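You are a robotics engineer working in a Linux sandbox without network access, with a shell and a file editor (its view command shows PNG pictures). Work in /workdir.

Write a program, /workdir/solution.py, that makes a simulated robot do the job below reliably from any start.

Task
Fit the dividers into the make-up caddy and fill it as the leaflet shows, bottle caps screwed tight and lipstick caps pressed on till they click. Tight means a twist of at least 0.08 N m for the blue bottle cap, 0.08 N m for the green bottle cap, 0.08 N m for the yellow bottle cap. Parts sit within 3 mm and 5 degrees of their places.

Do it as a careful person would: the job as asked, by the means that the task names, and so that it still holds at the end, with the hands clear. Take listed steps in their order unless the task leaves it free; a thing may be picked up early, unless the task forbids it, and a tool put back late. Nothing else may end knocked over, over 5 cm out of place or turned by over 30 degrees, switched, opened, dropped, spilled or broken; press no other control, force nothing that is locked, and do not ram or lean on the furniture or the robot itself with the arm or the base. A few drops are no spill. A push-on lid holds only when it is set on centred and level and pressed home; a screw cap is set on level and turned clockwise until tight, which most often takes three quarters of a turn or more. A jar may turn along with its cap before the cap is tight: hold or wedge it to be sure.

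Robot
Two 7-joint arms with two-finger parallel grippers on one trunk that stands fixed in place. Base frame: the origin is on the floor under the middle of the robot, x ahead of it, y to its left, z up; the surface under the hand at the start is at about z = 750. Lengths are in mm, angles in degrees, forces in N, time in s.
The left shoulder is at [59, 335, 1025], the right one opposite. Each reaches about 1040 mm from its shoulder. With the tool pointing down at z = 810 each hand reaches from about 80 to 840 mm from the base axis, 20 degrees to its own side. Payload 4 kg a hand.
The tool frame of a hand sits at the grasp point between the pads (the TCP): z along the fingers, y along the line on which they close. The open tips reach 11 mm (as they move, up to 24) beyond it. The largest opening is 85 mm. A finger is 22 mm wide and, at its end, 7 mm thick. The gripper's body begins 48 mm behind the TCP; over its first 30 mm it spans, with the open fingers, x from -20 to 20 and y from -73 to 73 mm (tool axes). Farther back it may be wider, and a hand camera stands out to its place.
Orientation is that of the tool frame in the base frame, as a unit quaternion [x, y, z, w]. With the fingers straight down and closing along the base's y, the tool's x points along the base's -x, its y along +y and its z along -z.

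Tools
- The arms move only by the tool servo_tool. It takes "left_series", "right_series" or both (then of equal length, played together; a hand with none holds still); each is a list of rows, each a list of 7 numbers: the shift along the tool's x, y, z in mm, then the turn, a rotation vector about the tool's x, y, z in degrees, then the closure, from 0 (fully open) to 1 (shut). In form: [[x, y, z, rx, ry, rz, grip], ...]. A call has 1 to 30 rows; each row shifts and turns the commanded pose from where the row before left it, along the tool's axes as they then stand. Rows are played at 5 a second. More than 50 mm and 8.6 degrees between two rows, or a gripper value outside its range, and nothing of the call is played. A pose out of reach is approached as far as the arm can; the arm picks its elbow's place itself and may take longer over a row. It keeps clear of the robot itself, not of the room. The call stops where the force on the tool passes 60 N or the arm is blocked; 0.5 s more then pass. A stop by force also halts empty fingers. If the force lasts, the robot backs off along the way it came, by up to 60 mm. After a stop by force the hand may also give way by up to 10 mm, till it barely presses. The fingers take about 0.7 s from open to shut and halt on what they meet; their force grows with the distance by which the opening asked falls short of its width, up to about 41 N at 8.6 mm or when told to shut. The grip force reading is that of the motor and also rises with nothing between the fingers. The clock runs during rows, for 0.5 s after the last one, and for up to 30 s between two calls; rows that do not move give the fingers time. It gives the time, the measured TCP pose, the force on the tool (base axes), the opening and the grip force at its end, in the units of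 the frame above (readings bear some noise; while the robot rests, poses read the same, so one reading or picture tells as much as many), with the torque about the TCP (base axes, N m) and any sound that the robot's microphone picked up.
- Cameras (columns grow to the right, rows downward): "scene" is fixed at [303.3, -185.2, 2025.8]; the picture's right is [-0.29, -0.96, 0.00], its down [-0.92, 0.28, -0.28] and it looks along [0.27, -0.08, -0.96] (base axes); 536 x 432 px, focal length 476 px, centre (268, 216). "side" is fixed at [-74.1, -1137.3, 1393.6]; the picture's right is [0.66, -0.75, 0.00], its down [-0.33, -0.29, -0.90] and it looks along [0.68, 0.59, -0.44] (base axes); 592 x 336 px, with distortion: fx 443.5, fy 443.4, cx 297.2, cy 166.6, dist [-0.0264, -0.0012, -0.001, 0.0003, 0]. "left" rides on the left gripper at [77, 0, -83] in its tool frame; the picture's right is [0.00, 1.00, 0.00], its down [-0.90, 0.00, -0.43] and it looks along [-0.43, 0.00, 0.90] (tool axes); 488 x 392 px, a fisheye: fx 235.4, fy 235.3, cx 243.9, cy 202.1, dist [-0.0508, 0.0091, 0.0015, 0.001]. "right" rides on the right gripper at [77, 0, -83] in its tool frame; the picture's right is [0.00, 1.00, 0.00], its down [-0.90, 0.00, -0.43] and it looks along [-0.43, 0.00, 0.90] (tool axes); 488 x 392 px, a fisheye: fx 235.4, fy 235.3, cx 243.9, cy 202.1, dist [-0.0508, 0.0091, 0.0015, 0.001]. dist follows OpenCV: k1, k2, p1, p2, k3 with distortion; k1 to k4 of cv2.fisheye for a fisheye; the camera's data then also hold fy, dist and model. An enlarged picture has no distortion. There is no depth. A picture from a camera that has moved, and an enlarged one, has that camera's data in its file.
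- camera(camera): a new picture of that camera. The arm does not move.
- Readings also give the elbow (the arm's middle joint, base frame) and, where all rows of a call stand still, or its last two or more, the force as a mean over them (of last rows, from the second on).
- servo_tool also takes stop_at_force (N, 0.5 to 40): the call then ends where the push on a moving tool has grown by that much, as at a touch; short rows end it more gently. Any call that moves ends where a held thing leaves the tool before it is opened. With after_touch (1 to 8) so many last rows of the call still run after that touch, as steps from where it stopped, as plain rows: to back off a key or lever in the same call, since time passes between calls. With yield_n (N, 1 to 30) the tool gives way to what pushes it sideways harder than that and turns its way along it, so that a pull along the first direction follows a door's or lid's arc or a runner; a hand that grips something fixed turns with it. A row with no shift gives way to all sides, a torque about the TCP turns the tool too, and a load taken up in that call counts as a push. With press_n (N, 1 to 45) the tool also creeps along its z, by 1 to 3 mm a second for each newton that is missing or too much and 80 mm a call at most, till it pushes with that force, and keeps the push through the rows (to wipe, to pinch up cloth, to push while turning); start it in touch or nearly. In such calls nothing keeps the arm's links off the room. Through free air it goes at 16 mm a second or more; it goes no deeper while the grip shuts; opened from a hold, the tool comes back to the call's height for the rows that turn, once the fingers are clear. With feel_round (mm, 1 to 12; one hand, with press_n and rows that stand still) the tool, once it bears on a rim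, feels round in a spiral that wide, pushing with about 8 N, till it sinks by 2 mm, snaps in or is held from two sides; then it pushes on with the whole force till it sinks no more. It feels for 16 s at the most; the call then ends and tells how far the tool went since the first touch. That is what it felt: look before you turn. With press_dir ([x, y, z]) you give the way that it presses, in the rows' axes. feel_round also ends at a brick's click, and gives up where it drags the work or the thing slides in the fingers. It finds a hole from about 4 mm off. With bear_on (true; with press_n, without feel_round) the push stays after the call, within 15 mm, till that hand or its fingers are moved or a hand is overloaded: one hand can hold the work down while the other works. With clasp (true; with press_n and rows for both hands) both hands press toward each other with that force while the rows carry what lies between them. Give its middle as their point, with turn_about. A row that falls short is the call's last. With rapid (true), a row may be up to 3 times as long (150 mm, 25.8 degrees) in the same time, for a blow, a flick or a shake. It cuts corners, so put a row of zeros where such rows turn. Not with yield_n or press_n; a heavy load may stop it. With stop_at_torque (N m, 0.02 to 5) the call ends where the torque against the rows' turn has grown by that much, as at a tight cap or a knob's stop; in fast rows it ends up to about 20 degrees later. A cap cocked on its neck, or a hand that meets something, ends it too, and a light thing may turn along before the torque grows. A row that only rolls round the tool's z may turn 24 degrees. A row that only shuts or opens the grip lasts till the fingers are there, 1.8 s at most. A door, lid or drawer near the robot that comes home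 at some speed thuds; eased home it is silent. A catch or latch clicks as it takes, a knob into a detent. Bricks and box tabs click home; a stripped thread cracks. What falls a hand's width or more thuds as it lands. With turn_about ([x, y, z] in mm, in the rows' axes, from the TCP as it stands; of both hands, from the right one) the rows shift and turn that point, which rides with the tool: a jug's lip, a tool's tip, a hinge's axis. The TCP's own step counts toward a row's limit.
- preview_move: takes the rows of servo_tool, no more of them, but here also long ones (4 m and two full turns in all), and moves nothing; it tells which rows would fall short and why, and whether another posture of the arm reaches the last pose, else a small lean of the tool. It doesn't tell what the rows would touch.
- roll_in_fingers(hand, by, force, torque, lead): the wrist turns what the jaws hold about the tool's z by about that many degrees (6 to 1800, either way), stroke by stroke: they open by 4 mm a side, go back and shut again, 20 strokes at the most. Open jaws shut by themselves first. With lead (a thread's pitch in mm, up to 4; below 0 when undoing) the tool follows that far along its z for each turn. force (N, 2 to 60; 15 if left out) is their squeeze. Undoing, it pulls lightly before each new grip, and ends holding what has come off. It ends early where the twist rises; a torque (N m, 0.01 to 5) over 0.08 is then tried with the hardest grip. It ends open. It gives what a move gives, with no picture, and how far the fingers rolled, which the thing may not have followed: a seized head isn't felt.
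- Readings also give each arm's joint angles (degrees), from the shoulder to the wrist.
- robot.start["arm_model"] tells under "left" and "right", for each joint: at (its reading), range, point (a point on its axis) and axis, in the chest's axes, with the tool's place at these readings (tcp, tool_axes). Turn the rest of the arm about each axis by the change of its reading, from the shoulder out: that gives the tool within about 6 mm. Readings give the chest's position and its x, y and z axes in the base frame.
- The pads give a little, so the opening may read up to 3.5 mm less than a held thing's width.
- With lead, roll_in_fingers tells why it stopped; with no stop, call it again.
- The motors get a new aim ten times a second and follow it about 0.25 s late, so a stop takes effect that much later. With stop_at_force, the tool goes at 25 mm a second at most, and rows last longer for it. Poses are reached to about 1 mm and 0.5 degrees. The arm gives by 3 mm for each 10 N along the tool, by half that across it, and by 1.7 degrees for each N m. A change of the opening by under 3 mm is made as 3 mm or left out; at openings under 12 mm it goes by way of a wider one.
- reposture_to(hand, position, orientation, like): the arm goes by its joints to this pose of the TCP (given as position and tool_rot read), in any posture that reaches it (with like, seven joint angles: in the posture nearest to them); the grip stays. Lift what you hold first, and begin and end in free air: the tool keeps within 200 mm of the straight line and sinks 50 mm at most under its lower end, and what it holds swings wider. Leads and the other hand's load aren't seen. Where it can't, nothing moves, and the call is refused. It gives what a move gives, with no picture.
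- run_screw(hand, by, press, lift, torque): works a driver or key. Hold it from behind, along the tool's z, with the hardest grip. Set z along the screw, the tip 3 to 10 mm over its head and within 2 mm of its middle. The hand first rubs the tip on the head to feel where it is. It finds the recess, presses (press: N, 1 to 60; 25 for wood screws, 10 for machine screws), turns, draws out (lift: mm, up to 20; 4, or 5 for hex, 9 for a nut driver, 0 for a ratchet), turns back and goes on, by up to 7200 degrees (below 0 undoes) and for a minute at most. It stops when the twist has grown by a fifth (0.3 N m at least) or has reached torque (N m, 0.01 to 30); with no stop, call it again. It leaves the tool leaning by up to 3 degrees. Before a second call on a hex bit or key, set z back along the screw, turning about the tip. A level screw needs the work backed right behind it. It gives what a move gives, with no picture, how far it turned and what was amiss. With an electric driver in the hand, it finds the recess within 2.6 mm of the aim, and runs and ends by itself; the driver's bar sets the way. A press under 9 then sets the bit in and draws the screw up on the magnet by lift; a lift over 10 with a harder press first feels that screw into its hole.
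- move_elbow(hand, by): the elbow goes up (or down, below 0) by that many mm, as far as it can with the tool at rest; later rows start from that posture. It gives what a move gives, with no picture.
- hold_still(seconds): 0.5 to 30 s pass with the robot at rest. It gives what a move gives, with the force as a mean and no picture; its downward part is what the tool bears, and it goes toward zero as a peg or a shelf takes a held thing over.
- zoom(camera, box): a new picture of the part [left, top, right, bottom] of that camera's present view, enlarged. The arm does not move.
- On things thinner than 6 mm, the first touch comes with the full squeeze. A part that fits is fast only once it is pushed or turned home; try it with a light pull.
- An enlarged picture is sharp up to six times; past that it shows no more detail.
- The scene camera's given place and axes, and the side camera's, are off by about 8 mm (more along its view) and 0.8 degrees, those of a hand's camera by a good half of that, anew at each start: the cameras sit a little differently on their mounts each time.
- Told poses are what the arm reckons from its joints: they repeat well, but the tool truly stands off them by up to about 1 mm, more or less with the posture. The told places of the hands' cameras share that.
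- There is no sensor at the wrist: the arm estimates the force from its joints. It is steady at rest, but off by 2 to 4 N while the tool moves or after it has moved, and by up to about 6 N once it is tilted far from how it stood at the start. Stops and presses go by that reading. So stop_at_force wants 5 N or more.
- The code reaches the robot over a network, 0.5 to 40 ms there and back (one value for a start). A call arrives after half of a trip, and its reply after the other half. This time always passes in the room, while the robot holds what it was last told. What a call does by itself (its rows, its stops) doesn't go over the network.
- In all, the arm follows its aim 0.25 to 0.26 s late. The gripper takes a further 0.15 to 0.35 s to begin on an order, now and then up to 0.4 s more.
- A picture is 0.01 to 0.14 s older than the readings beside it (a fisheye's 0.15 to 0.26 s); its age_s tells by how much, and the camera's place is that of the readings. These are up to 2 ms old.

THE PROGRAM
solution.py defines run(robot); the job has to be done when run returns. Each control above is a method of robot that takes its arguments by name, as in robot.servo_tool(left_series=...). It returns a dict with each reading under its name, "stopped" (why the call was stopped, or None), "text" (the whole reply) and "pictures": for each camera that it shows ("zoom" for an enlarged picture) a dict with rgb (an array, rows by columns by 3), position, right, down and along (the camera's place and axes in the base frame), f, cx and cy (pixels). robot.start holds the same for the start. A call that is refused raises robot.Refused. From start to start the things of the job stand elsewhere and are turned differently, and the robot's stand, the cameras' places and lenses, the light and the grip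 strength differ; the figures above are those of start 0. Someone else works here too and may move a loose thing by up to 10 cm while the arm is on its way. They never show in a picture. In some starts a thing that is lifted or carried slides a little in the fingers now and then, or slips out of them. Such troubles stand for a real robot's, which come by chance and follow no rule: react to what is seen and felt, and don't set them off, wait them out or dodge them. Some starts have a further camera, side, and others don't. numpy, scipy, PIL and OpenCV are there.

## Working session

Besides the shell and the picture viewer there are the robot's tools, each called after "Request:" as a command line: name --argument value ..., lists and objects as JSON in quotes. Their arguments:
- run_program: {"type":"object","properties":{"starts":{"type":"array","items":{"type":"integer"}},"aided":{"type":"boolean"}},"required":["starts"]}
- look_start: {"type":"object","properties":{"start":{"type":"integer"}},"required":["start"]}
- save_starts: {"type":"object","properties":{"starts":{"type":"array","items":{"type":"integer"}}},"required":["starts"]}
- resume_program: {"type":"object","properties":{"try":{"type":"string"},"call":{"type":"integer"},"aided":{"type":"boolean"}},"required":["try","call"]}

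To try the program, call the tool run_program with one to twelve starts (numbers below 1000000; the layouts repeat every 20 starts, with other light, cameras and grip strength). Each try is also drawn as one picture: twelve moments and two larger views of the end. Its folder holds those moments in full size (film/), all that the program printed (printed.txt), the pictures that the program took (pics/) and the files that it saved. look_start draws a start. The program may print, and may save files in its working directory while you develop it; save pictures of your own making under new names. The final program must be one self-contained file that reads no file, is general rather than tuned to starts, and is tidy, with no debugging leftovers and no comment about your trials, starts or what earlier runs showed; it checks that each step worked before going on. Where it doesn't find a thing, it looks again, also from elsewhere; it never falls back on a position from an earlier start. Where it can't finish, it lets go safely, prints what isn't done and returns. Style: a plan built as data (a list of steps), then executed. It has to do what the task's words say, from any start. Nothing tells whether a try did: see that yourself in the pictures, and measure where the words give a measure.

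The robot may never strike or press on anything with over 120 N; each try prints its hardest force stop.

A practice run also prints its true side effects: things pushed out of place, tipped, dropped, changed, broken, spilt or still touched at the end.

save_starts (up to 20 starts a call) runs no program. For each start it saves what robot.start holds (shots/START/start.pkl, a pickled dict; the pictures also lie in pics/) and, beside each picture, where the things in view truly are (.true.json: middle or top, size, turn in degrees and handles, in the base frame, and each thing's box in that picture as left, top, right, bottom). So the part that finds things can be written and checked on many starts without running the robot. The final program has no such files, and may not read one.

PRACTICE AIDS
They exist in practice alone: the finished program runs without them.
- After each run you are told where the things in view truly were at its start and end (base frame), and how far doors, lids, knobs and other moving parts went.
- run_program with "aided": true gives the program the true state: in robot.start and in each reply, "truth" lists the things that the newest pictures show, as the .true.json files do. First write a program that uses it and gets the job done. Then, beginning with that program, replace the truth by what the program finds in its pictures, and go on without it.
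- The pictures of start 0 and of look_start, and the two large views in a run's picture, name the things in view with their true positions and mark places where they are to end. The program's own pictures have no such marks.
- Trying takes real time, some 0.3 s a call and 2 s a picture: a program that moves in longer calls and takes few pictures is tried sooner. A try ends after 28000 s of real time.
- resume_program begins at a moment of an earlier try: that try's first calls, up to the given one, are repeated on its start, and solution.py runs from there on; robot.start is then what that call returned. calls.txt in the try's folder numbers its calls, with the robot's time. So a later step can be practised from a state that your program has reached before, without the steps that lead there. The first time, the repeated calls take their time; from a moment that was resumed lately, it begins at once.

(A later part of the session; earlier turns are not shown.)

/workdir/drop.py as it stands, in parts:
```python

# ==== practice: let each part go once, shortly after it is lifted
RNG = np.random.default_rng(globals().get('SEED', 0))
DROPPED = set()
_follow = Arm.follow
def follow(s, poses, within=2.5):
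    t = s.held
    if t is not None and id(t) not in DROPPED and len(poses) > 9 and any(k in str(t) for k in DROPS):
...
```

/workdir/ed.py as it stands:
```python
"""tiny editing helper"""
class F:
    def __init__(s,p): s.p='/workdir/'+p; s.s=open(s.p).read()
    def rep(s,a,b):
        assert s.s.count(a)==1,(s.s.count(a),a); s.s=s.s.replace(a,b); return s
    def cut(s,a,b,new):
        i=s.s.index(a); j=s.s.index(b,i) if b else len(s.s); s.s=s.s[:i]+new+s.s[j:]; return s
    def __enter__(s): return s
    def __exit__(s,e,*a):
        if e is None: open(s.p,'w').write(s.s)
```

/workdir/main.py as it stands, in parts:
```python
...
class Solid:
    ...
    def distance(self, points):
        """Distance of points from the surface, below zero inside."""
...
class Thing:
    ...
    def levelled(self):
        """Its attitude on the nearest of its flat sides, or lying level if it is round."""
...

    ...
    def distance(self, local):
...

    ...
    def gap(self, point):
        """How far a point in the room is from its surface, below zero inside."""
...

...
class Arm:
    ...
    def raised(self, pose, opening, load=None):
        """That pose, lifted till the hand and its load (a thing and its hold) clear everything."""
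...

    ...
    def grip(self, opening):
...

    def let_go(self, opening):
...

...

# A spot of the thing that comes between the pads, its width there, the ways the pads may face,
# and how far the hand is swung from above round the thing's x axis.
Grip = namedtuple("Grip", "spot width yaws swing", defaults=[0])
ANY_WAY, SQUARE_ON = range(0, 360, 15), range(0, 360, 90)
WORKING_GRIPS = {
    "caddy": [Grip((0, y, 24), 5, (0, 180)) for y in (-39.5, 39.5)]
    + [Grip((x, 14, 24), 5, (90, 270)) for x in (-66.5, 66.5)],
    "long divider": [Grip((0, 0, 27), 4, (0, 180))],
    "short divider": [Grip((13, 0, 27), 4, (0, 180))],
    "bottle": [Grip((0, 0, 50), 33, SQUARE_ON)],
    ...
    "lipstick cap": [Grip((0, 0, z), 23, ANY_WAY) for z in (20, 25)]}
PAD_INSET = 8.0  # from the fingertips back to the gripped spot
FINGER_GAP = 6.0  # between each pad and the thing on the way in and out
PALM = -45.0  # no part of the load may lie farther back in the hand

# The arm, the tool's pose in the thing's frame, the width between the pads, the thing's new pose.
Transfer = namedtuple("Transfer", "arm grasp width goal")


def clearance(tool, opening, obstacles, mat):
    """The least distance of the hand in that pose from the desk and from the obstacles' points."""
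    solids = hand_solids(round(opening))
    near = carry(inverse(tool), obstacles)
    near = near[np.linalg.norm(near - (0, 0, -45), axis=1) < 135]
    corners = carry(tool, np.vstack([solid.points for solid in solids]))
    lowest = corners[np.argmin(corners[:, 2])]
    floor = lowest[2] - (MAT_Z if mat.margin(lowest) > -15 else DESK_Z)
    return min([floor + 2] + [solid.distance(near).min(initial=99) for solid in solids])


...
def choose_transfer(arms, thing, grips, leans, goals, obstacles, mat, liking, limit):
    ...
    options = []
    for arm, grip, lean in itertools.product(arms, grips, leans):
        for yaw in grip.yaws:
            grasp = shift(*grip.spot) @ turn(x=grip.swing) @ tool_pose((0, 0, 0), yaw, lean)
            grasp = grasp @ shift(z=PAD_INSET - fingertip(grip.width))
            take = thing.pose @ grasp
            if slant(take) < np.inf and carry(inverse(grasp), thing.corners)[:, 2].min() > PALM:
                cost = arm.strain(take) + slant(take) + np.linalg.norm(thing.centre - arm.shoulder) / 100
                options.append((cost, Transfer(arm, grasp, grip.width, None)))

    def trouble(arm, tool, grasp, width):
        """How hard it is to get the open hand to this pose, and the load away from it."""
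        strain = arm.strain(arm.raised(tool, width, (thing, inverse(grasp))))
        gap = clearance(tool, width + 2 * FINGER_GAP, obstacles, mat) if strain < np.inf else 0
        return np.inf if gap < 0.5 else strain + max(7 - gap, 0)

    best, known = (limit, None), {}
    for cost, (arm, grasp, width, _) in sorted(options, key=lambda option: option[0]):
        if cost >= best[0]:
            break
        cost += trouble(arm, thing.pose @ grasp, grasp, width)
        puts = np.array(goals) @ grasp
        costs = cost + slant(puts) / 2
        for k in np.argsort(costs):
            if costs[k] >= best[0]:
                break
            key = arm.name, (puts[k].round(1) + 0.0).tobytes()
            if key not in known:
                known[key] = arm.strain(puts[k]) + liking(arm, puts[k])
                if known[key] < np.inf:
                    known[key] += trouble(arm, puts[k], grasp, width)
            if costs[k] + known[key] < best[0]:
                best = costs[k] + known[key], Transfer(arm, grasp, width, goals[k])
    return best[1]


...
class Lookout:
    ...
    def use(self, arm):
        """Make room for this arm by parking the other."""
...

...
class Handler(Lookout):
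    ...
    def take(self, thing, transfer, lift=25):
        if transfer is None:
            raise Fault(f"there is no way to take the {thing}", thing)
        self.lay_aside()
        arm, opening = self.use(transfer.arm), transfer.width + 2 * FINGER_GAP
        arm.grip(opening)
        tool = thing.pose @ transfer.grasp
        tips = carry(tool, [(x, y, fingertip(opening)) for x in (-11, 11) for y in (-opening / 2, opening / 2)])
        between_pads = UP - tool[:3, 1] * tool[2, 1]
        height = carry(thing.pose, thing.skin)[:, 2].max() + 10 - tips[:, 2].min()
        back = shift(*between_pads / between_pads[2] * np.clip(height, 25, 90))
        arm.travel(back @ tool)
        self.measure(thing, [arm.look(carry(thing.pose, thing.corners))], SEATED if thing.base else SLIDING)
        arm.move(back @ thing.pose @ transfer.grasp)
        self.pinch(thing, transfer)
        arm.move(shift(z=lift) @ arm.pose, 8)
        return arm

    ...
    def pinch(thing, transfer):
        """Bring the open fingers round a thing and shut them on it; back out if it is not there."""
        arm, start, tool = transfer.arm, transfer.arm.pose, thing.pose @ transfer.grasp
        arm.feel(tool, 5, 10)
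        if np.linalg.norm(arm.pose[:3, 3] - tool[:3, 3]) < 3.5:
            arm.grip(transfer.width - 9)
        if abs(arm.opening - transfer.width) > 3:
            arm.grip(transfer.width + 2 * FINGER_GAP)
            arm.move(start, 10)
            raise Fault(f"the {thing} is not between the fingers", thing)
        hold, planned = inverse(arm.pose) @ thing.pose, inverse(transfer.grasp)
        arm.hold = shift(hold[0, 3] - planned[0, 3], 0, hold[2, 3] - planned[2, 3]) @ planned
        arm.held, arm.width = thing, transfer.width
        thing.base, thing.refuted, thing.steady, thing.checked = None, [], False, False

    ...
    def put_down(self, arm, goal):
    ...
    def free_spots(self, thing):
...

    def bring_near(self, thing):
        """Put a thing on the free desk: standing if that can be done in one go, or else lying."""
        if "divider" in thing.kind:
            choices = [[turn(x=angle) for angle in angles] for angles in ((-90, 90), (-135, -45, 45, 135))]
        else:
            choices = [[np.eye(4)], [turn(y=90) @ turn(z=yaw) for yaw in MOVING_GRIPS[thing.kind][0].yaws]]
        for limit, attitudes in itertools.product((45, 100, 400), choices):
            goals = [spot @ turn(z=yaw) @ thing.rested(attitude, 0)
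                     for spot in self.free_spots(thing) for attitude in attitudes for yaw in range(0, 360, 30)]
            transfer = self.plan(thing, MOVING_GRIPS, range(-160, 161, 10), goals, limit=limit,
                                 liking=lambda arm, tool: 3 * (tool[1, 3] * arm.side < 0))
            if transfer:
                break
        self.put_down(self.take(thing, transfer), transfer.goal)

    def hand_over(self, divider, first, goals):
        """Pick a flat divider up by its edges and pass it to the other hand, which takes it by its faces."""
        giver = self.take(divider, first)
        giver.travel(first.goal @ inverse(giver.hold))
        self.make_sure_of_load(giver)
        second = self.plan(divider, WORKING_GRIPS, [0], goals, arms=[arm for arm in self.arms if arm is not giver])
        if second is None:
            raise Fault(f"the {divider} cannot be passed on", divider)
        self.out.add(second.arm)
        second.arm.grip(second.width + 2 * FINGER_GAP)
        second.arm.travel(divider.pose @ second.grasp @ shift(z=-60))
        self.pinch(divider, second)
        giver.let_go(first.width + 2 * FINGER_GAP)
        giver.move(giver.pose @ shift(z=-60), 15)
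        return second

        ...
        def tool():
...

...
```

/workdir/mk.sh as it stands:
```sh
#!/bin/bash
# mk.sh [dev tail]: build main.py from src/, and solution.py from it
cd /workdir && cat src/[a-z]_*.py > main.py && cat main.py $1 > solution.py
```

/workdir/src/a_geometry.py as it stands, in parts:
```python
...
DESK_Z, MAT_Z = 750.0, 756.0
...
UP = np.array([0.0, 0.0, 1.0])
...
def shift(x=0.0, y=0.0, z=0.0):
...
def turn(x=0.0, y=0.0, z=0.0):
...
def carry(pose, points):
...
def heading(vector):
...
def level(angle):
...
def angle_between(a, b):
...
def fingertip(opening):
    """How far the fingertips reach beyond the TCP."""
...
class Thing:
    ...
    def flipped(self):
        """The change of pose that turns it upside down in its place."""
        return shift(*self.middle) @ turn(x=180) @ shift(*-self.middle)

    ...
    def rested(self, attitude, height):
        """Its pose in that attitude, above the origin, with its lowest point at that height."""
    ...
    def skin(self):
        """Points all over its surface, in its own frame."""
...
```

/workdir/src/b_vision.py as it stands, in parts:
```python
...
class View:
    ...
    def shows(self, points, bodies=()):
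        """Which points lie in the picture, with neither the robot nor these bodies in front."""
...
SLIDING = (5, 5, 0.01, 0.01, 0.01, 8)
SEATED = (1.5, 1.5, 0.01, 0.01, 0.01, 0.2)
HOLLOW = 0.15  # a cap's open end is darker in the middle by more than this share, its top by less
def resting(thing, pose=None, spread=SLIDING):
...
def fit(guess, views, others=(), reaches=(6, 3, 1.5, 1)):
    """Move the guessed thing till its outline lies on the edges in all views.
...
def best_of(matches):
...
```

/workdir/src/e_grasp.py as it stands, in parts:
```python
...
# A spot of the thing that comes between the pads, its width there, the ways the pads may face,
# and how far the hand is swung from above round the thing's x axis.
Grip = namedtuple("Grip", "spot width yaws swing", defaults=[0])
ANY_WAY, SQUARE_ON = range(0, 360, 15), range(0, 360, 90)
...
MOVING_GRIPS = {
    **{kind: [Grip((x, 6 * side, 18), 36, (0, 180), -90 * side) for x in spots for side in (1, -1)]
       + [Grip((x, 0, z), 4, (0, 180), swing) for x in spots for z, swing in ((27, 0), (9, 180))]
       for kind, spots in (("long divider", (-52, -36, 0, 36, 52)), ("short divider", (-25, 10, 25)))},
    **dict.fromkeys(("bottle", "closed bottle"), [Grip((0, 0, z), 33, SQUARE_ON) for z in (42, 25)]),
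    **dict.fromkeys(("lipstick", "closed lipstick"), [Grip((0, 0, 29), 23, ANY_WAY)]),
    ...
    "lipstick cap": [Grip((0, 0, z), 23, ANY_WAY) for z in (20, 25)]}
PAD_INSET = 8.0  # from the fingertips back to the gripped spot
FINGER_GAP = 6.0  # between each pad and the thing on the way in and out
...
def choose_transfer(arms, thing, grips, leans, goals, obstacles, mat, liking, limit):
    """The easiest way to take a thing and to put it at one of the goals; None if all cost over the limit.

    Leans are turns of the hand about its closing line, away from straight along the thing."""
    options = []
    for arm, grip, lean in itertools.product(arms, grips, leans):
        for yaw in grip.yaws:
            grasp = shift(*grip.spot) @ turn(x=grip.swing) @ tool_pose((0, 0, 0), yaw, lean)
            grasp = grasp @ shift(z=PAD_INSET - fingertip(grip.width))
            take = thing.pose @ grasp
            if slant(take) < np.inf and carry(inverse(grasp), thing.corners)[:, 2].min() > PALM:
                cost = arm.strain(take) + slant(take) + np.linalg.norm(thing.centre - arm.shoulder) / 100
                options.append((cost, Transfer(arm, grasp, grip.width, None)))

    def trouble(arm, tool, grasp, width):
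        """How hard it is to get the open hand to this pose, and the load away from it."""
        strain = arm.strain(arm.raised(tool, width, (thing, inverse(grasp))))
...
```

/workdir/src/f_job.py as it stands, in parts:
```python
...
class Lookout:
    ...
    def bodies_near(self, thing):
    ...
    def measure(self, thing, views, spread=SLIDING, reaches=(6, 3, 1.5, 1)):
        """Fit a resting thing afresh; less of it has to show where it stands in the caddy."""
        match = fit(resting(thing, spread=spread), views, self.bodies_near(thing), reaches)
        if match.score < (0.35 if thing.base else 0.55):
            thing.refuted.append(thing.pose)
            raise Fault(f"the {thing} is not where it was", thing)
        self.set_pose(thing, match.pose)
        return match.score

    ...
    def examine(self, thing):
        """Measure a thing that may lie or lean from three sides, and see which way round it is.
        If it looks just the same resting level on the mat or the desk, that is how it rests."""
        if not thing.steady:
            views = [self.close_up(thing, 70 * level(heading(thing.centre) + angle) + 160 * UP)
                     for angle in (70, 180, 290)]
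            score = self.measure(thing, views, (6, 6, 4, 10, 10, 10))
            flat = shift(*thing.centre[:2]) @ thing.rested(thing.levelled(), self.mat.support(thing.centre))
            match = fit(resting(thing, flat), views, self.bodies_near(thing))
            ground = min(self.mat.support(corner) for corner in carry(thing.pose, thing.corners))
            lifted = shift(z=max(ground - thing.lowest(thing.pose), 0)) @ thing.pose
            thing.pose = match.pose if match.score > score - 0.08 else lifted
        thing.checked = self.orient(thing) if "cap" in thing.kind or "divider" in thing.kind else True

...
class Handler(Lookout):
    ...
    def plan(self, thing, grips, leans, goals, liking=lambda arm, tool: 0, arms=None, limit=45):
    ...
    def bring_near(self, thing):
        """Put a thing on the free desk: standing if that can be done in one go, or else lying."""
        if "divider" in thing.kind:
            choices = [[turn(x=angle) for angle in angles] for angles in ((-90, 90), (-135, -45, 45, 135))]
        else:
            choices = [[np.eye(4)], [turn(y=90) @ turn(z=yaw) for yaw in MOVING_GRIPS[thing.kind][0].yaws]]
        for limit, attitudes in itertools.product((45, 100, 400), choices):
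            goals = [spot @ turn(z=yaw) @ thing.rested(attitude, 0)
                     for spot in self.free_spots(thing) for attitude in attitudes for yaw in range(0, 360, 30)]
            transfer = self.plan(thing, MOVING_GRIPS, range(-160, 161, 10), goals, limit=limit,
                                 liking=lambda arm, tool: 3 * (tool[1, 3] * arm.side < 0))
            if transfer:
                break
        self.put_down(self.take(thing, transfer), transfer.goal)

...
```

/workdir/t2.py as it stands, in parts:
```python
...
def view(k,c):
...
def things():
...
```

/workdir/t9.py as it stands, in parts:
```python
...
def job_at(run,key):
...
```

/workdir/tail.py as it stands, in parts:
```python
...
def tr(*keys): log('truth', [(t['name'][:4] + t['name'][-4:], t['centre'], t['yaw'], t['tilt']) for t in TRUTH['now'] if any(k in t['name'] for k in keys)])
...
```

```bash
cd /workdir; cat > e1.py <<'E'
from ed import F
with F('src/a_geometry.py') as f:
    f.rep('''        """The change of pose that turns it upside down in its place."""
        return shift(*self.middle) @ turn(x=180) @ shift(*-self.middle)''','''        """The change of pose that turns it upside down and leaves its main piece in its place."""
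        return shift(*self.solids[0].middle) @ turn(x=180) @ shift(*-self.solids[0].middle)''')
with F('src/f_job.py') as f:
    f.rep('''        """Fit a resting thing afresh; less of it has to show where it stands in the caddy."""
        match = fit(resting(thing, spread=spread), views, self.bodies_near(thing), reaches)
''','''        """Fit a resting thing afresh, unless others hide it; less of it has to show in the caddy."""
        others, points = self.bodies_near(thing), carry(thing.pose, thing.skin[::10])
        if all(view.shows(points, others).mean() < 0.25 for view in views):
            return 0
        match = fit(resting(thing, spread=spread), views, others, reaches)
''')
    f.rep('''            score = self.measure(thing, views, (6, 6, 4, 10, 10, 10))
''','''            thing.pose = best_of(fit(resting(thing, pose, LOOSE), views, self.bodies_near(thing))
                                 for pose in (thing.pose, thing.pose @ thing.flipped())).pose
            score = self.measure(thing, views, LOOSE)
''')
    f.rep('''        for limit, attitudes in itertools.product((45, 100, 400), choices):
''','''        tries = (MOVING_GRIPS, 45), (MOVING_GRIPS, 100), (CRAMPED_GRIPS, 400)
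        for (grips, limit), attitudes in itertools.product(tries, choices):
''')
    f.rep('''self.plan(thing, MOVING_GRIPS, range(-160''','''self.plan(thing, grips, range(-160''')
with F('src/b_vision.py') as f:
    f.rep('''SEATED = (''','''LOOSE = (6, 6, 4, 10, 10, 10)
SEATED = (''')
with F('src/e_grasp.py') as f:
    f.rep('''# and how far the hand is swung from above round the thing's x axis.
Grip = namedtuple("Grip", "spot width yaws swing", defaults=[0])''','''# how far the hand is swung from above round the thing's x axis, and how far off the pads' middle it is held.
Grip = namedtuple("Grip", "spot width yaws swing aside", defaults=[0, 0])''')
    f.rep('''PAD_INSET = 8.0''','''END_GRIPS = {kind: [Grip((0, 0, length / 2), length, (0, 180), swing) for swing in (90, -90)]
             for kind, length in (("bottle", 73), ("lipstick", 71), ("bottle cap", 20), ("lipstick cap", 35))}
CRAMPED_GRIPS = {kind: [grip._replace(aside=x) for grip in grips + END_GRIPS.get(kind, []) for x in (0, -5, 5)]
                 for kind, grips in MOVING_GRIPS.items()}
PAD_INSET = 8.0''')
    f.rep('''grasp = grasp @ shift(z=PAD_INSET - fingertip(grip.width))''','''grasp = grasp @ shift(grip.aside, 0, PAD_INSET - fingertip(grip.width))''')
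E
python3 e1.py && ./mk.sh && cat > t10.py <<'E'
"""offline: can things that touch the caddy be taken?"""
from t9 import *
import multiprocessing as mp
def case(a):
    name,key,att,side,along=a
    job=job_at('032_start26',key);t=job.things[name];c=job.caddy;t.steady=False;t.base=None
    n=c.pose[:3,:3]@level(side);s=np.cross(UP,n)
    A={'up':np.eye(4),'down':turn(x=180)}.get(att) if isinstance(att,str) else turn(z=heading(n)+att)@turn(y=90)
    P=t.rested(A,DESK_Z);reach=-(carry(P,np.vstack([x.points for x in t.solids]))@n).min()
    t.pose=shift(*(c.centre+n*((69 if side%180==0 else 42)+reach+.5)+s*along)*(1,1,0))@P
    res=[]
    def take(t,tr,*a):
        if tr: take=t.pose@tr.grasp;res.append(f"{tr.arm.name[0]} w{tr.width} lean{angle_between(take[:3,2],-UP):.0f} goal{angle_between(tr.goal[:3,2],UP):.0f}")
        raise Stop
    job.take=take;t0=time.time()
    try: job.bring_near(t)
    except Stop: pass
    return f"{name} {att} dir{heading(n):.0f}: {res[0] if res else 'NONE'} {time.time()-t0:.0f}s"
if __name__=='__main__':
    C=[(n,k,att,side,10) for n,k,atts in (('red lipstick cap','red lipstick cap',('up','down',90,45)),('yellow bottle cap','yellow bottle cap',('up','down',90)),('purple lipstick','purple lipstick',(90,-90,60)),('yellow bottle','yellow bottle',('up',90))) for att in atts for side in (0,90,270)]
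    for r in mp.Pool(2).imap(case,C): print(r,flush=True)
E
time OMP_NUM_THREADS=1 python3 t10.py
```

```text
red lipstick cap up dir75: l w23 lean0 goal0 15s
red lipstick cap up dir165: l w23 lean0 goal0 19s
red lipstick cap up dir-15: l w23 lean0 goal0 22s
red lipstick cap down dir75: l w23 lean60 goal90 37s
red lipstick cap down dir165: NONE 184s
red lipstick cap down dir-15: l w23 lean30 goal90 50s
red lipstick cap 90 dir75: l w35 lean0 goal90 106s
red lipstick cap 90 dir165: l w35 lean0 goal90 124s
red lipstick cap 90 dir-15: l w35 lean0 goal90 147s
red lipstick cap 45 dir75: NONE 150s
red lipstick cap 45 dir165: NONE 157s
Still running in the background as job /tmp/bash_jobs.1000/c1552960bbd0 (pid 7299).
```

```bash
cd /workdir; kill -- -$(cat /tmp/bash_jobs.1000/c1552960bbd0/pid); cat > e1.py <<'E'
from ed import F
with F('src/e_grasp.py') as f:
    f.cut('END_GRIPS = {','PAD_INSET = 8.0','''CRAMPED_GRIPS = {  # for a thing that lies against another: near either end, or end to end
    **MOVING_GRIPS,
    **{kind: [Grip((0, 0, z), MOVING_GRIPS[kind][0].width, SQUARE_ON if kind == "bottle" else ANY_WAY, 0, aside)
              for z in spots for aside in (-5, 5)]
       + [Grip((0, 0, length / 2), length, (0, 180), swing, aside) for swing in (90, -90) for aside in (-5, 5)]
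       for kind, spots, length in (("bottle", (12, 50), 73), ("lipstick", (10, 35), 71),
                                   ("bottle cap", (7, 13), 20), ("lipstick cap", (9, 26), 35))}}
''')
    f.rep('''    near = near[np.linalg.norm(near - (0, 0, -45), axis=1) < 135]
''','''    near = near[(near[:, 2] < 32) & (abs(near[:, 1]) < 85) & (abs(near[:, 0] - 25) < 90)]
''')
    f.rep('''    return min([floor + 2] + [solid.distance(near).min(initial=99) for solid in solids])''','''    return min([floor + 2] + [solid.distance(near[abs(near[:, 2] - solid.middle[2]) < solid.half[2] + 10])
                              .min(initial=99) for solid in solids])''')
with F('src/f_job.py') as f:
    f.cut('''    def bring_near(self, thing):''','''        self.put_down(self.take(thing, transfer), transfer.goal)''','''    def bring_near(self, thing):
        """Put a thing on the free desk: standing if that can be done in one go, or else lying, or else as it is."""
        if "divider" in thing.kind:
            choices = [[turn(x=angle) for angle in angles] for angles in ((-90, 90), (-135, -45, 45, 135))]
        else:
            choices = [[np.eye(4)], [turn(y=90) @ turn(z=yaw) for yaw in MOVING_GRIPS[thing.kind][0].yaws]]
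        tries = [(MOVING_GRIPS, limit, attitudes) for limit in (45, 100) for attitudes in choices]
        for grips, limit, attitudes in tries + [(CRAMPED_GRIPS, 400, [np.eye(4), thing.levelled()])]:
            goals = [spot @ turn(z=yaw) @ thing.rested(attitude, 0)
                     for spot in self.free_spots(thing) for attitude in attitudes for yaw in range(0, 360, 30)]
            transfer = self.plan(thing, grips, range(-160, 161, 10), goals, limit=limit,
                                 liking=lambda arm, tool: 3 * (tool[1, 3] * arm.side < 0))
            if transfer:
                break
''')
E
python3 e1.py && ./mk.sh && sed -n '/^def clearance/,/^def slant/p' main.py && time OMP_NUM_THREADS=1 timeout 560 python3 t10.py
```

```text
def clearance(tool, opening, obstacles, mat):
    """The least distance of the hand in that pose from the desk and from the obstacles' points."""
    solids = hand_solids(round(opening))
    near = carry(inverse(tool), obstacles)
    near = near[(near[:, 2] < 32) & (abs(near[:, 1]) < 85) & (abs(near[:, 0] - 25) < 90)]
    corners = carry(tool, np.vstack([solid.points for solid in solids]))
    lowest = corners[np.argmin(corners[:, 2])]
    floor = lowest[2] - (MAT_Z if mat.margin(lowest) > -15 else DESK_Z)
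    return min([floor + 2] + [solid.distance(near[abs(near[:, 2] - solid.middle[2]) < solid.half[2] + 10])
                              .min(initial=99) for solid in solids])


def slant(tools):
red lipstick cap up dir75: l w23 lean0 goal0 6s
red lipstick cap up dir165: l w23 lean0 goal0 9s
red lipstick cap up dir-15: l w23 lean0 goal0 8s
red lipstick cap down dir75: l w23 lean60 goal90 16s
red lipstick cap down dir165: NONE 42s
red lipstick cap down dir-15: l w23 lean30 goal90 18s
red lipstick cap 90 dir75: l w35 lean0 goal90 19s
red lipstick cap 90 dir165: l w35 lean0 goal90 26s
red lipstick cap 90 dir-15: l w35 lean0 goal90 27s
red lipstick cap 45 dir75: l w23 lean10 goal90 27s
red lipstick cap 45 dir165: NONE 31s
red lipstick cap 45 dir-15: l w23 lean20 goal90 24s
yellow bottle cap up dir81: l w26 lean60 goal0 8s
yellow bottle cap up dir171: l w26 lean0 goal0 57s
yellow bottle cap up dir-9: l w26 lean0 goal0 52s
yellow bottle cap down dir81: l w26 lean20 goal180 34s
yellow bottle cap down dir171: l w26 lean20 goal180 38s
yellow bottle cap down dir-9: l w26 lean20 goal180 38s
yellow bottle cap 90 dir81: l w20 lean0 goal90 18s
yellow bottle cap 90 dir171: l w20 lean0 goal90 21s
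yellow bottle cap 90 dir-9: l w20 lean0 goal90 22s
purple lipstick 90 dir75: l w71 lean0 goal90 11s
purple lipstick 90 dir165: r w71 lean0 goal90 13s
purple lipstick 90 dir-15: l w71 lean0 goal90 13s
purple lipstick -90 dir75: l w71 lean0 goal90 11s
purple lipstick -90 dir165: r w71 lean0 goal90 13s
purple lipstick -90 dir-15: l w71 lean0 goal90 12s
purple lipstick 60 dir75: NONE 16s
purple lipstick 60 dir165: NONE 20s
purple lipstick 60 dir-15: NONE 16s
yellow bottle up dir90: l w33 lean0 goal0 0s
yellow bottle up dir180: l w33 lean0 goal0 0s
yellow bottle up dir-0: l w33 lean0 goal0 0s
yellow bottle 90 dir90: l w33 lean20 goal0 1s
yellow bottle 90 dir180: l w73 lean0 goal90 2s
yellow bottle 90 dir-0: l w33 lean0 goal90 1s
real	5m37.603s
user	10m12.839s
sys	0m37.538s
```

```bash
cd /workdir; cat > e1.py <<'E'
from ed import F
with F('src/e_grasp.py') as f:
    f.cut('''# A spot of the thing that comes''','''ANY_WAY, SQUARE_ON''','''PAD_INSET = 8.0  # from the fingertips back to the gripped spot
FINGER_GAP = 6.0  # between each pad and the thing on the way in and out
PALM = -45.0  # no part of the load may lie farther back in the hand

# A spot of the thing that comes between the pads, its width there, the ways the pads may face, how far
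# the hand is swung from above round the thing's x axis, how far off the pads' middle the spot is, and the gap.
Grip = namedtuple("Grip", "spot width yaws swing aside gap", defaults=[0, 0, FINGER_GAP])
''')
    f.cut('CRAMPED_GRIPS = {','''def clearance(''','''CRAMPED_GRIPS = {  # for a thing that lies against another: near either end, or end to end
    **MOVING_GRIPS,
    **{kind: [Grip((0, 0, z), width, WORKING_GRIPS[kind][0].yaws, 0, x, 3) for z, width in spots for x in (-5, 5)]
       + [Grip((0, 0, length / 2), length, (0, 180), swing, x, 3) for swing in (90, -90) for x in (-5, 5)]
       for kind, length, spots in (("bottle", 73, ((12, 33), (50, 33))), ("lipstick", 71, ((10, 23), (51, 17))),
                                   ("bottle cap", 20, ((7, 26), (13, 26))), ("lipstick cap", 35, ((9, 23), (26, 23))))}}

# The arm, the tool's pose in the thing's frame, the pads' distance when shut and when open, the thing's new pose.
Transfer = namedtuple("Transfer", "arm grasp width opening goal")


''')
    f.rep('''Transfer(arm, grasp, grip.width, None)''','''Transfer(arm, grasp, grip.width, grip.width + 2 * grip.gap, None)''')
    f.rep('''    def trouble(arm, tool, grasp, width):''','''    def trouble(arm, tool, grasp, opening):''')
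    f.rep('''arm.raised(tool, width, (thing''','''arm.raised(tool, opening, (thing''')
    f.rep('''clearance(tool, width + 2 * FINGER_GAP, obstacles''','''clearance(tool, opening, obstacles''')
    f.rep('''    for cost, (arm, grasp, width, _) in sorted(options, key=lambda option: option[0]):
        if cost >= best[0]:
            break
        cost += trouble(arm, thing.pose @ grasp, grasp, width)
''','''    for cost, option in sorted(options, key=lambda option: option[0]):
        if cost >= best[0]:
            break
        arm, grasp, _, opening, _ = option
        cost += trouble(arm, thing.pose @ grasp, grasp, opening)
''')
    f.rep('''trouble(arm, puts[k], grasp, width)''','''trouble(arm, puts[k], grasp, opening)''')
    f.rep('''Transfer(arm, grasp, width, goals[k])''','''option._replace(goal=goals[k])''')
with F('src/f_job.py') as f:
    f.rep('''self.use(transfer.arm), transfer.width + 2 * FINGER_GAP''','''self.use(transfer.arm), transfer.opening''')
    f.rep('''arm.grip(transfer.width + 2 * FINGER_GAP)''','''arm.grip(transfer.opening)''')
    f.rep('''second.arm.grip(second.width + 2 * FINGER_GAP)''','''second.arm.grip(second.opening)''')
    f.rep('''giver.let_go(first.width + 2 * FINGER_GAP)''','''giver.let_go(first.opening)''')
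    f.rep('''range(-160, 161, 10)''','''range(-180, 180, 10)''')
E
python3 e1.py && ./mk.sh && awk 'length>120' main.py; sed -i "s/^    for r in mp.Pool/    if len(sys.argv)>1: C=[c for c in C if eval(sys.argv[1])]\n    for r in mp.Pool/" t10.py; time OMP_NUM_THREADS=1 timeout 560 python3 t10.py "c[2] in ('down',45,60) and 'lip' in c[0]"
```

```text
red lipstick cap down dir75: l w23 lean60 goal90 21s
red lipstick cap down dir165: l w23 lean0 goal180 52s
red lipstick cap down dir-15: l w23 lean30 goal90 24s
red lipstick cap 45 dir75: l w23 lean10 goal90 23s
red lipstick cap 45 dir165: r w23 lean15 goal90 31s
red lipstick cap 45 dir-15: l w23 lean20 goal90 22s
purple lipstick 60 dir75: l w17 lean10 goal90 11s
purple lipstick 60 dir165: l w17 lean20 goal0 17s
purple lipstick 60 dir-15: l w17 lean10 goal90 11s
real	1m48.450s
user	3m25.085s
sys	0m2.366s
```

```bash
cd /workdir; (echo "DROPS=['bottle','lipstick']; SEED=2"; cat drop.py; echo "
_js = Job.__init__
def js(s, robot):
    _js(s, robot); DROPPED.add(id(s.things['blue bottle']))
Job.__init__ = js") > x1.py && python3 mkr.py 032_start20 'blue bottle' -at 'blue bottle+' -x x1.py && python3 -c "import solution"
```

```text
032_start20 call 191
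```

Request:
resume_program --try "032_start20" --call 191 --aided true

```text
start 20: the program ran to its end; ended at 3094 s after 1858 calls; force stops 0; side effects: caddy box was dropped, not set down; caddy blue was dropped, not set down; caddy green was dropped, not set down; picture: runs/033_start20/film.png
truly, at the start (base frame, mm): cream make-up caddy middle [613.0, -8.0, 775.0], turned 97.0 degrees; long pink divider middle [756.0, 247.0, 780.0], turned -93.0 degrees; short pink divider middle [754.0, 199.0, 780.0], turned -93.0 degrees; short pink divider middle [752.0, 151.0, 780.0], turned -93.0 degrees; red lipstick middle [545.0, 282.0, 791.0], turned -18.0 degrees; orange lipstick middle [620.0, 112.0, 791.0], turned -112.0 degrees; purple lipstick middle [780.0, -51.0, 791.0], turned -65.0 degrees; blue lotion bottle middle [786.0, -302.0, 792.0], turned 108.0 degrees; green lotion bottle middle [547.0, -312.0, 792.0], turned -108.0 degrees; yellow lotion bottle middle [694.0, -87.0, 792.0], turned -90.0 degrees; red lipstick cap middle [693.0, -371.0, 773.0], turned 135.0 degrees; orange lipstick cap middle [647.0, -211.0, 773.0], turned -115.0 degrees; purple lipstick cap middle [559.0, -380.0, 773.0], turned 82.0 degrees; blue bottle cap middle [709.0, -155.0, 766.0], turned -21.0 degrees; green bottle cap middle [584.0, 189.0, 766.0], turned -168.0 degrees; yellow bottle cap middle [753.0, -211.0, 766.0], turned 115.0 degrees
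truly, at the end (base frame, mm): cream make-up caddy middle [366.0, 2.0, 769.0], turned 89.0 degrees; long pink divider middle [371.0, 1.0, 776.0], turned 179.0 degrees; short pink divider middle [366.0, 23.0, 776.0], turned 89.0 degrees; short pink divider middle [366.0, -21.0, 776.0], turned 89.0 degrees; red lipstick middle [387.0, -45.0, 793.0], turned -99.0 degrees; orange lipstick middle [389.0, 1.0, 793.0], turned -145.0 degrees; purple lipstick middle [388.0, 45.0, 793.0], turned 40.0 degrees; blue lotion bottle middle [348.0, -43.0, 794.0], turned -1.0 degrees; green lotion bottle middle [349.0, 2.0, 794.0], turned -91.0 degrees; yellow lotion bottle middle [350.0, 46.0, 794.0], turned -1.0 degrees; red lipstick cap middle [387.0, -45.0, 818.0], turned 134.0 degrees; orange lipstick cap middle [389.0, 1.0, 818.0], turned 45.0 degrees; purple lipstick cap middle [388.0, 45.0, 818.0], turned -153.0 degrees; blue bottle cap middle [348.0, -43.0, 830.0], turned 155.0 degrees; green bottle cap middle [349.0, 2.0, 830.0], turned -132.0 degrees; yellow bottle cap middle [350.0, 46.0, 830.0], turned 60.0 degrees
green bottle: the green bottle has slipped from the fingers
yellow bottle: the yellow bottle has slipped from the fingers
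blue bottle cap: the blue bottle cap has slipped from the fingers
green bottle cap: the green bottle cap has slipped from the fingers
yellow bottle cap: the yellow bottle cap has slipped from the fingers
red lipstick: the red lipstick has slipped from the fingers
orange lipstick: the orange lipstick has slipped from the fingers
purple lipstick: the purple lipstick has slipped from the fingers
red lipstick cap: the red lipstick cap has slipped from the fingers
orange lipstick cap: the orange lipstick cap has slipped from the fingers
orange lipstick cap: the orange lipstick cap does not go on
orange lipstick cap: the orange lipstick cap does not go on
purple lipstick cap: the purple lipstick cap has slipped from the fingers
purple lipstick cap: there is no good grip on the purple lipstick cap
purple lipstick: there is no way to take the purple closed lipstick
purple lipstick: the purple closed lipstick is not where it was
purple lipstick: the purple closed lipstick is not where it was
all parts: out of place: red lipstick, blue bottle
The caddy is filled.
```

```bash
cd /workdir; ./sm.sh 033 | sed 's/has slipped from the fingers/slip/g; s/{[^}]*}//g' | tail -c 1500; grep -n 'thud' runs/033_start20/log.txt | cut -c1-150 | tail -8
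```

```text
  [1038] orangeL+ [1074] purpleL bring_near [1085] FAULT purpleL slip find_again  find_all [1137] found 8 wood full rack score 0.36 at [754.5 199.2 776.1] tilt 0.47 true None   [1147] purpleL+ bring_near [1199] redL cap <thud> [1212] FAULT redL cap slip find_again  [1224] redL cap+ <snap> [1260] redL++ nudge [1284] orangeL cap <thud> [1297] FAULT orangeL cap slip find_again  [1309] orangeL cap+ bring_near [1359] FAULT orangeL cap does not go on [1362] orangeL cap++ [1375] FAULT orangeL cap does not go on [1383] orangeL cap+++ bring_near bring_near bring_near <snap> [1484] orangeL++ [1490] purpleL cap <thud> [1513] FAULT purpleL cap slip find_again  [1525] purpleL cap+ bring_near bring_near bring_near bring_near [1640] FAULTre is no good grip on the purpleL cap find_again  [1652] purpleL cap++ bring_near bring_near bring_near <snap> [1762] purpleL++ nudge [1768] FAULTre is no way to take the purple closedL find_again  find_all [1822] found 16 wood full rack score 0.4 at [754.7 199.5 775.3] tilt 0.21 true None   [1831] purpleL+++ [1840] FAULT purple closedL is not where it was find_again  find_all [1891] found 20 wood full rack score 0.41 at [754.7 199.4 775.1] tilt 0.22 true None   [1900] purpleL++++ [1913] FAULT purple closedL is not where it was find_again  find_all [1965] found 24 wood full rack score 0.41 at [754.8 199.2 774.9] tilt 0.23 true None   [1974] purpleL+++++ [2010] all parts [2022] FAULT out of place: redL, blueB [2024] blueB++ [2030] redL+++ [2036] all parts+ 
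277:[409]    r 7  t 634.4 [634.3 -75.3 925.3] F [-1.2 -0.6  0.2] Mz 0.0 w 36.0 0.0 j7 -8.3 E [ 355. -204. 1297.]  heard: thud
541:[640]    l 7  t 966.5 [540.2 149.4 891. ] F [ 1.5 -0.1 -0.2] Mz 0.01 w 29.2 0.0 j7 -42.3 E [ 287.  238. 1367.]  heard: thud
724:[791]    r 9  t 1195.6 [ 680.3 -202.7  891.7] F [1.  0.1 0.9] Mz -0.06 w 29.2 0.1 j7 -19.2 E [ 358. -245. 1309.]  heard: thud
910:[950]    l 13  t 1432.9 [413.1  90.6 929.3] F [0.5 0.6 0.9] Mz 0.05 w 19.6 0.0 j7 -14.2 E [ 214.  262. 1411.]  heard: thud
1008:[1025]    l 9  t 1543.7 [515.   71.  929.4] F [ 0.5  1.1 -0.7] Mz 0.14 w 19.6 0.0 j7 -30.9 E [ 295.  257. 1366.]  heard: thud
1198:[1211]    r 8  t 1840.6 [ 627.7 -315.   900.5] F [-1.6 -0.3 -0.5] Mz -0.06 w 25.9 0.0 j7 -1.9 E [ 340. -337. 1339.]  heard: thud
1292:[1296]    r 11  t 1953.2 [ 501.2 -113.9  901.6] F [-1.2  0.1 -0.6] Mz -0.05 w 26.4 0.0 j7 -29.9 E [ 270. -244. 1379.]  heard: thud
1567:[1512]    r 13  t 2316.6 [ 447.4 -168.5  901.2] F [-0.8 -0.2  0.3] Mz -0.09 w 25.6 0.0 j7 -15.0 E [ 213. -245. 1407.]  heard: thud
```

View /workdir/runs/033_start20/film.png

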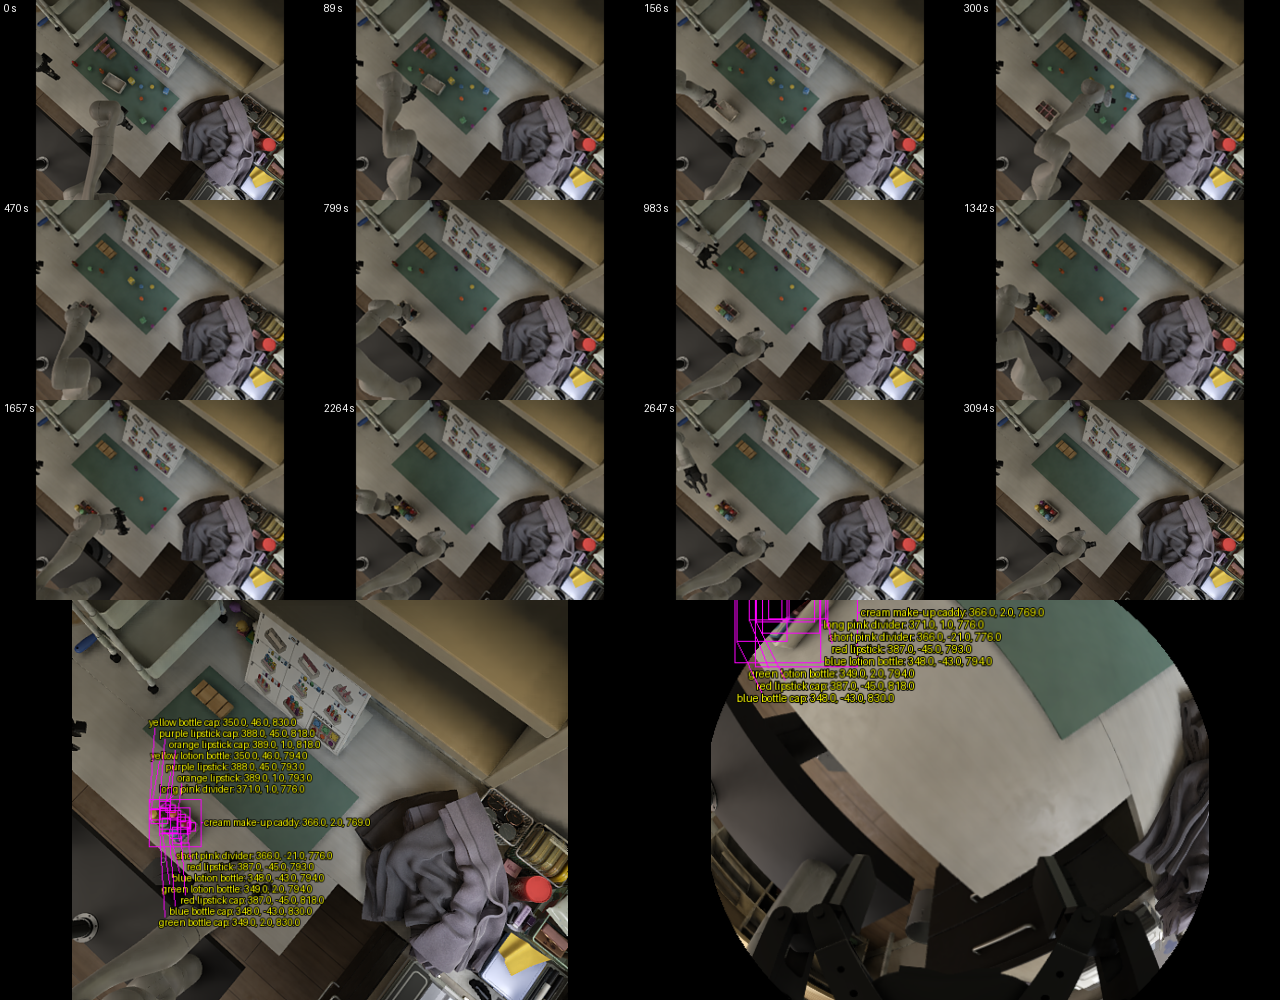

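```bash
cd /workdir; f() { grep -v '^\[[0-9]*\]    [lr] \|plan -> None\|] plan [a-z]' runs/033_start20/log.txt | awk -v a=$1 -v b=$2 '{n=substr($1,2)+0} n>=a&&n<=b' | sed 's/  */ /g; s/moved.*at /at /; s/ cpu.*//; s/lipstick/L/g' | cut -c1-140 | awk '{k=$1 $2; if(k==last && ++c>0){next} if(k!=last)c=0; last=k; print}'; }; f 1297 1484 | grep -v 'put_down\|take\|examine\|orient' | head -70
```

```text
[1297] FAULT the orange L cap has slipped from the fingers
[1299] find_again orange L cap
[1309] found 12 orange L cap score 0.95 at [ 576.8 -197.7 767.1] tilt 93.86 true ([578.0, -197.0, 767.0], 88)
[1309] STEP orange L cap+
[1318] fit 256 orange L cap views 3 score 1.0 at [ 576.7 -197.3 767.5] err [-1.3 -0.3 0.5] yaw tilt 91.63 88
[1321] fit 260 orange L cap views 1 score 0.98 at [ 576.7 -197.5 767.5] err [-1.3 -0.5 0.5] yaw tilt 90.0 88
[1321] marks 9 orange L cap [0.15, 0.095] tilt False true 88
[1324] fit 261 orange L cap views 2 score 0.99 at [ 576.7 -197.3 767.5] err [-1.3 -0.3 0.5] yaw tilt 90.0 88
[1324] marks 10 orange L cap [0.15, 0.064] tilt 90.0 true 88
[1324] bring_near orange L cap
[1324] plan -> ('right', 'lean', 30, 'twist', 69, 64)
[1328] fit 262 orange L cap views 1 score 1.0 at [ 577.2 -197.5 767.5] err [-0.8 -0.5 0.5] yaw tilt 90.0 88
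[1335] fit 263 orange L cap views 1 score 0.97 at [ 365.1 -171.5 794. ] err [-0.9 0.5 -0. ] yaw tilt 0.5 179
[1340] plan -> ('right', 'lean', 0, 'twist', 17, -48)
[1344] fit 266 orange L cap views 1 score 1.0 at [ 365.6 -171.2 767.5] err [-0.4 -1.2 0.5] yaw tilt 0.0 180
[1351] fit 267 orange L cap views 1 score 0.93 at [332.2 2.2 877.9] err [-0.8 -0.8 -0.1] yaw tilt 0.22 180
[1352] fit 270 orange L views 1 score 0.71 at [387.8 0.4 793.5] err [-0.2 -0.6 0.5] yaw tilt 0.01 0
[1355] fit 271 orange L cap views 1 score 0.9 at [388. 0.1 857.9] err [-1. 0.1 -0.1] yaw tilt 0.04 180
[1356] fit 274 orange L views 2 score 0.61 at [388.1 0.5 793.5] err [ 0.1 -0.5 0.5] yaw tilt 0.01 0
[1359] FAULT the orange L cap does not go on
[1362] STEP orange L cap++
[1365] fit 275 orange L cap views 1 score 1.0 at [333.8 1.4 877.5] err [-1.2 -0.6 -0.5] yaw tilt 0.21 180
[1366] fit 278 orange L views 1 score 0.67 at [387.3 0.6 793.5] err [-0.7 -0.4 0.5] yaw tilt 0.01 0
[1369] fit 279 orange L cap views 1 score 0.87 at [387.3 0.9 858.3] err [-0.7 -0.1 0.3] yaw tilt 0.1 180
[1370] fit 282 orange L views 2 score 0.56 at [387.7 0.5 793.5] err [-0.3 -0.5 0.5] yaw tilt 0.01 0
[1375] FAULT the orange L cap does not go on
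[1383] STEP orange L cap+++
[1386] fit 283 orange L cap views 1 score 1.0 at [ 363.8 -169.4 767.5] err [-1.2 -0.4 0.5] yaw tilt 0.0 180
[1386] marks 11 orange L cap [0.15, 1.484] tilt 180.0 true 180
[1386] bring_near orange L cap
[1386] plan -> ('right', 'lean', 30, 'twist', -67, 94)
[1390] fit 284 orange L cap views 1 score 0.96 at [ 364.2 -169.4 767.5] err [-0.8 -0.4 0.5] yaw tilt 180.0 180
[1398] fit 285 orange L cap views 1 score 1.0 at [ 365. -170.3 788.2] err [-1. -0.3 0.2] yaw tilt 89.81 91
[1412] fit 288 orange L cap views 3 score 0.99 at [ 365.7 -171.4 761.3] err [-1.3 -0.4 0.3] yaw tilt 87.55 88
[1415] fit 292 orange L cap views 1 score 0.96 at [ 366.2 -171.8 761.5] err [-0.8 -0.8 0.5] yaw tilt 90.0 88
[1415] marks 12 orange L cap [0.15, -0.089] tilt 90.0 true 88
[1415] bring_near orange L cap
[1415] plan -> ('right', 'lean', 1, 'twist', -90, -59)
[1419] fit 293 orange L cap views 1 score 1.0 at [ 366. -171.3 761.5] err [-1. -0.3 0.5] yaw tilt 90.0 88
[1426] fit 294 orange L cap views 1 score 1.0 at [ 365.5 -170.3 789.8] err [-0.5 -0.3 -0.2] yaw tilt 89.05 88
[1440] fit 297 orange L cap views 3 score 0.99 at [ 365.7 -168.5 760.7] err [-0.3 -0.5 -0.3] yaw tilt 87.74 88
[1443] fit 301 orange L cap views 1 score 0.98 at [ 366.2 -168.8 761.5] err [ 0.2 -0.8 0.5] yaw tilt 90.0 88
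[1443] marks 13 orange L cap [0.15, -0.121] tilt 90.0 true 88
[1443] bring_near orange L cap
[1443] plan -> ('left', 'lean', 30, 'twist', -151, -79)
[1448] fit 302 orange L cap views 1 score 0.92 at [ 365.2 -167.5 761.5] err [-0.8 0.5 0.5] yaw tilt 90.0 88
[1456] fit 303 orange L cap views 1 score 0.54 at [364.8 170.3 794.4] err [0.8 0.3 3.4] yaw tilt 0.44 3
[1461] plan -> ('left', 'lean', 0, 'twist', -92, 45)
[1465] fit 310 orange L cap views 1 score 0.9 at [364.9 169.6 767.5] err [-1.1 -1.4 0.5] yaw tilt 0.0 0
[1472] fit 311 orange L cap views 1 score 0.94 at [331.7 1.2 878.1] err [0.7 0.2 0.1] yaw tilt 0.31 0
[1473] fit 314 orange L views 1 score 0.75 at [388.3 1.3 793.5] err [0.3 0.3 0.5] yaw tilt 0.01 0
[1476] fit 315 orange L cap views 1 score 0.93 at [388.6 1.6 857.9] err [ 0.6 -0.4 -0.1] yaw tilt 0.26 1
[1477] fit 318 orange L views 2 score 0.62 at [388.6 1.5 793.5] err [0.6 0.5 0.5] yaw tilt 0.01 0
[1484] STEP orange L++
[1484] inspect orange closed L
```

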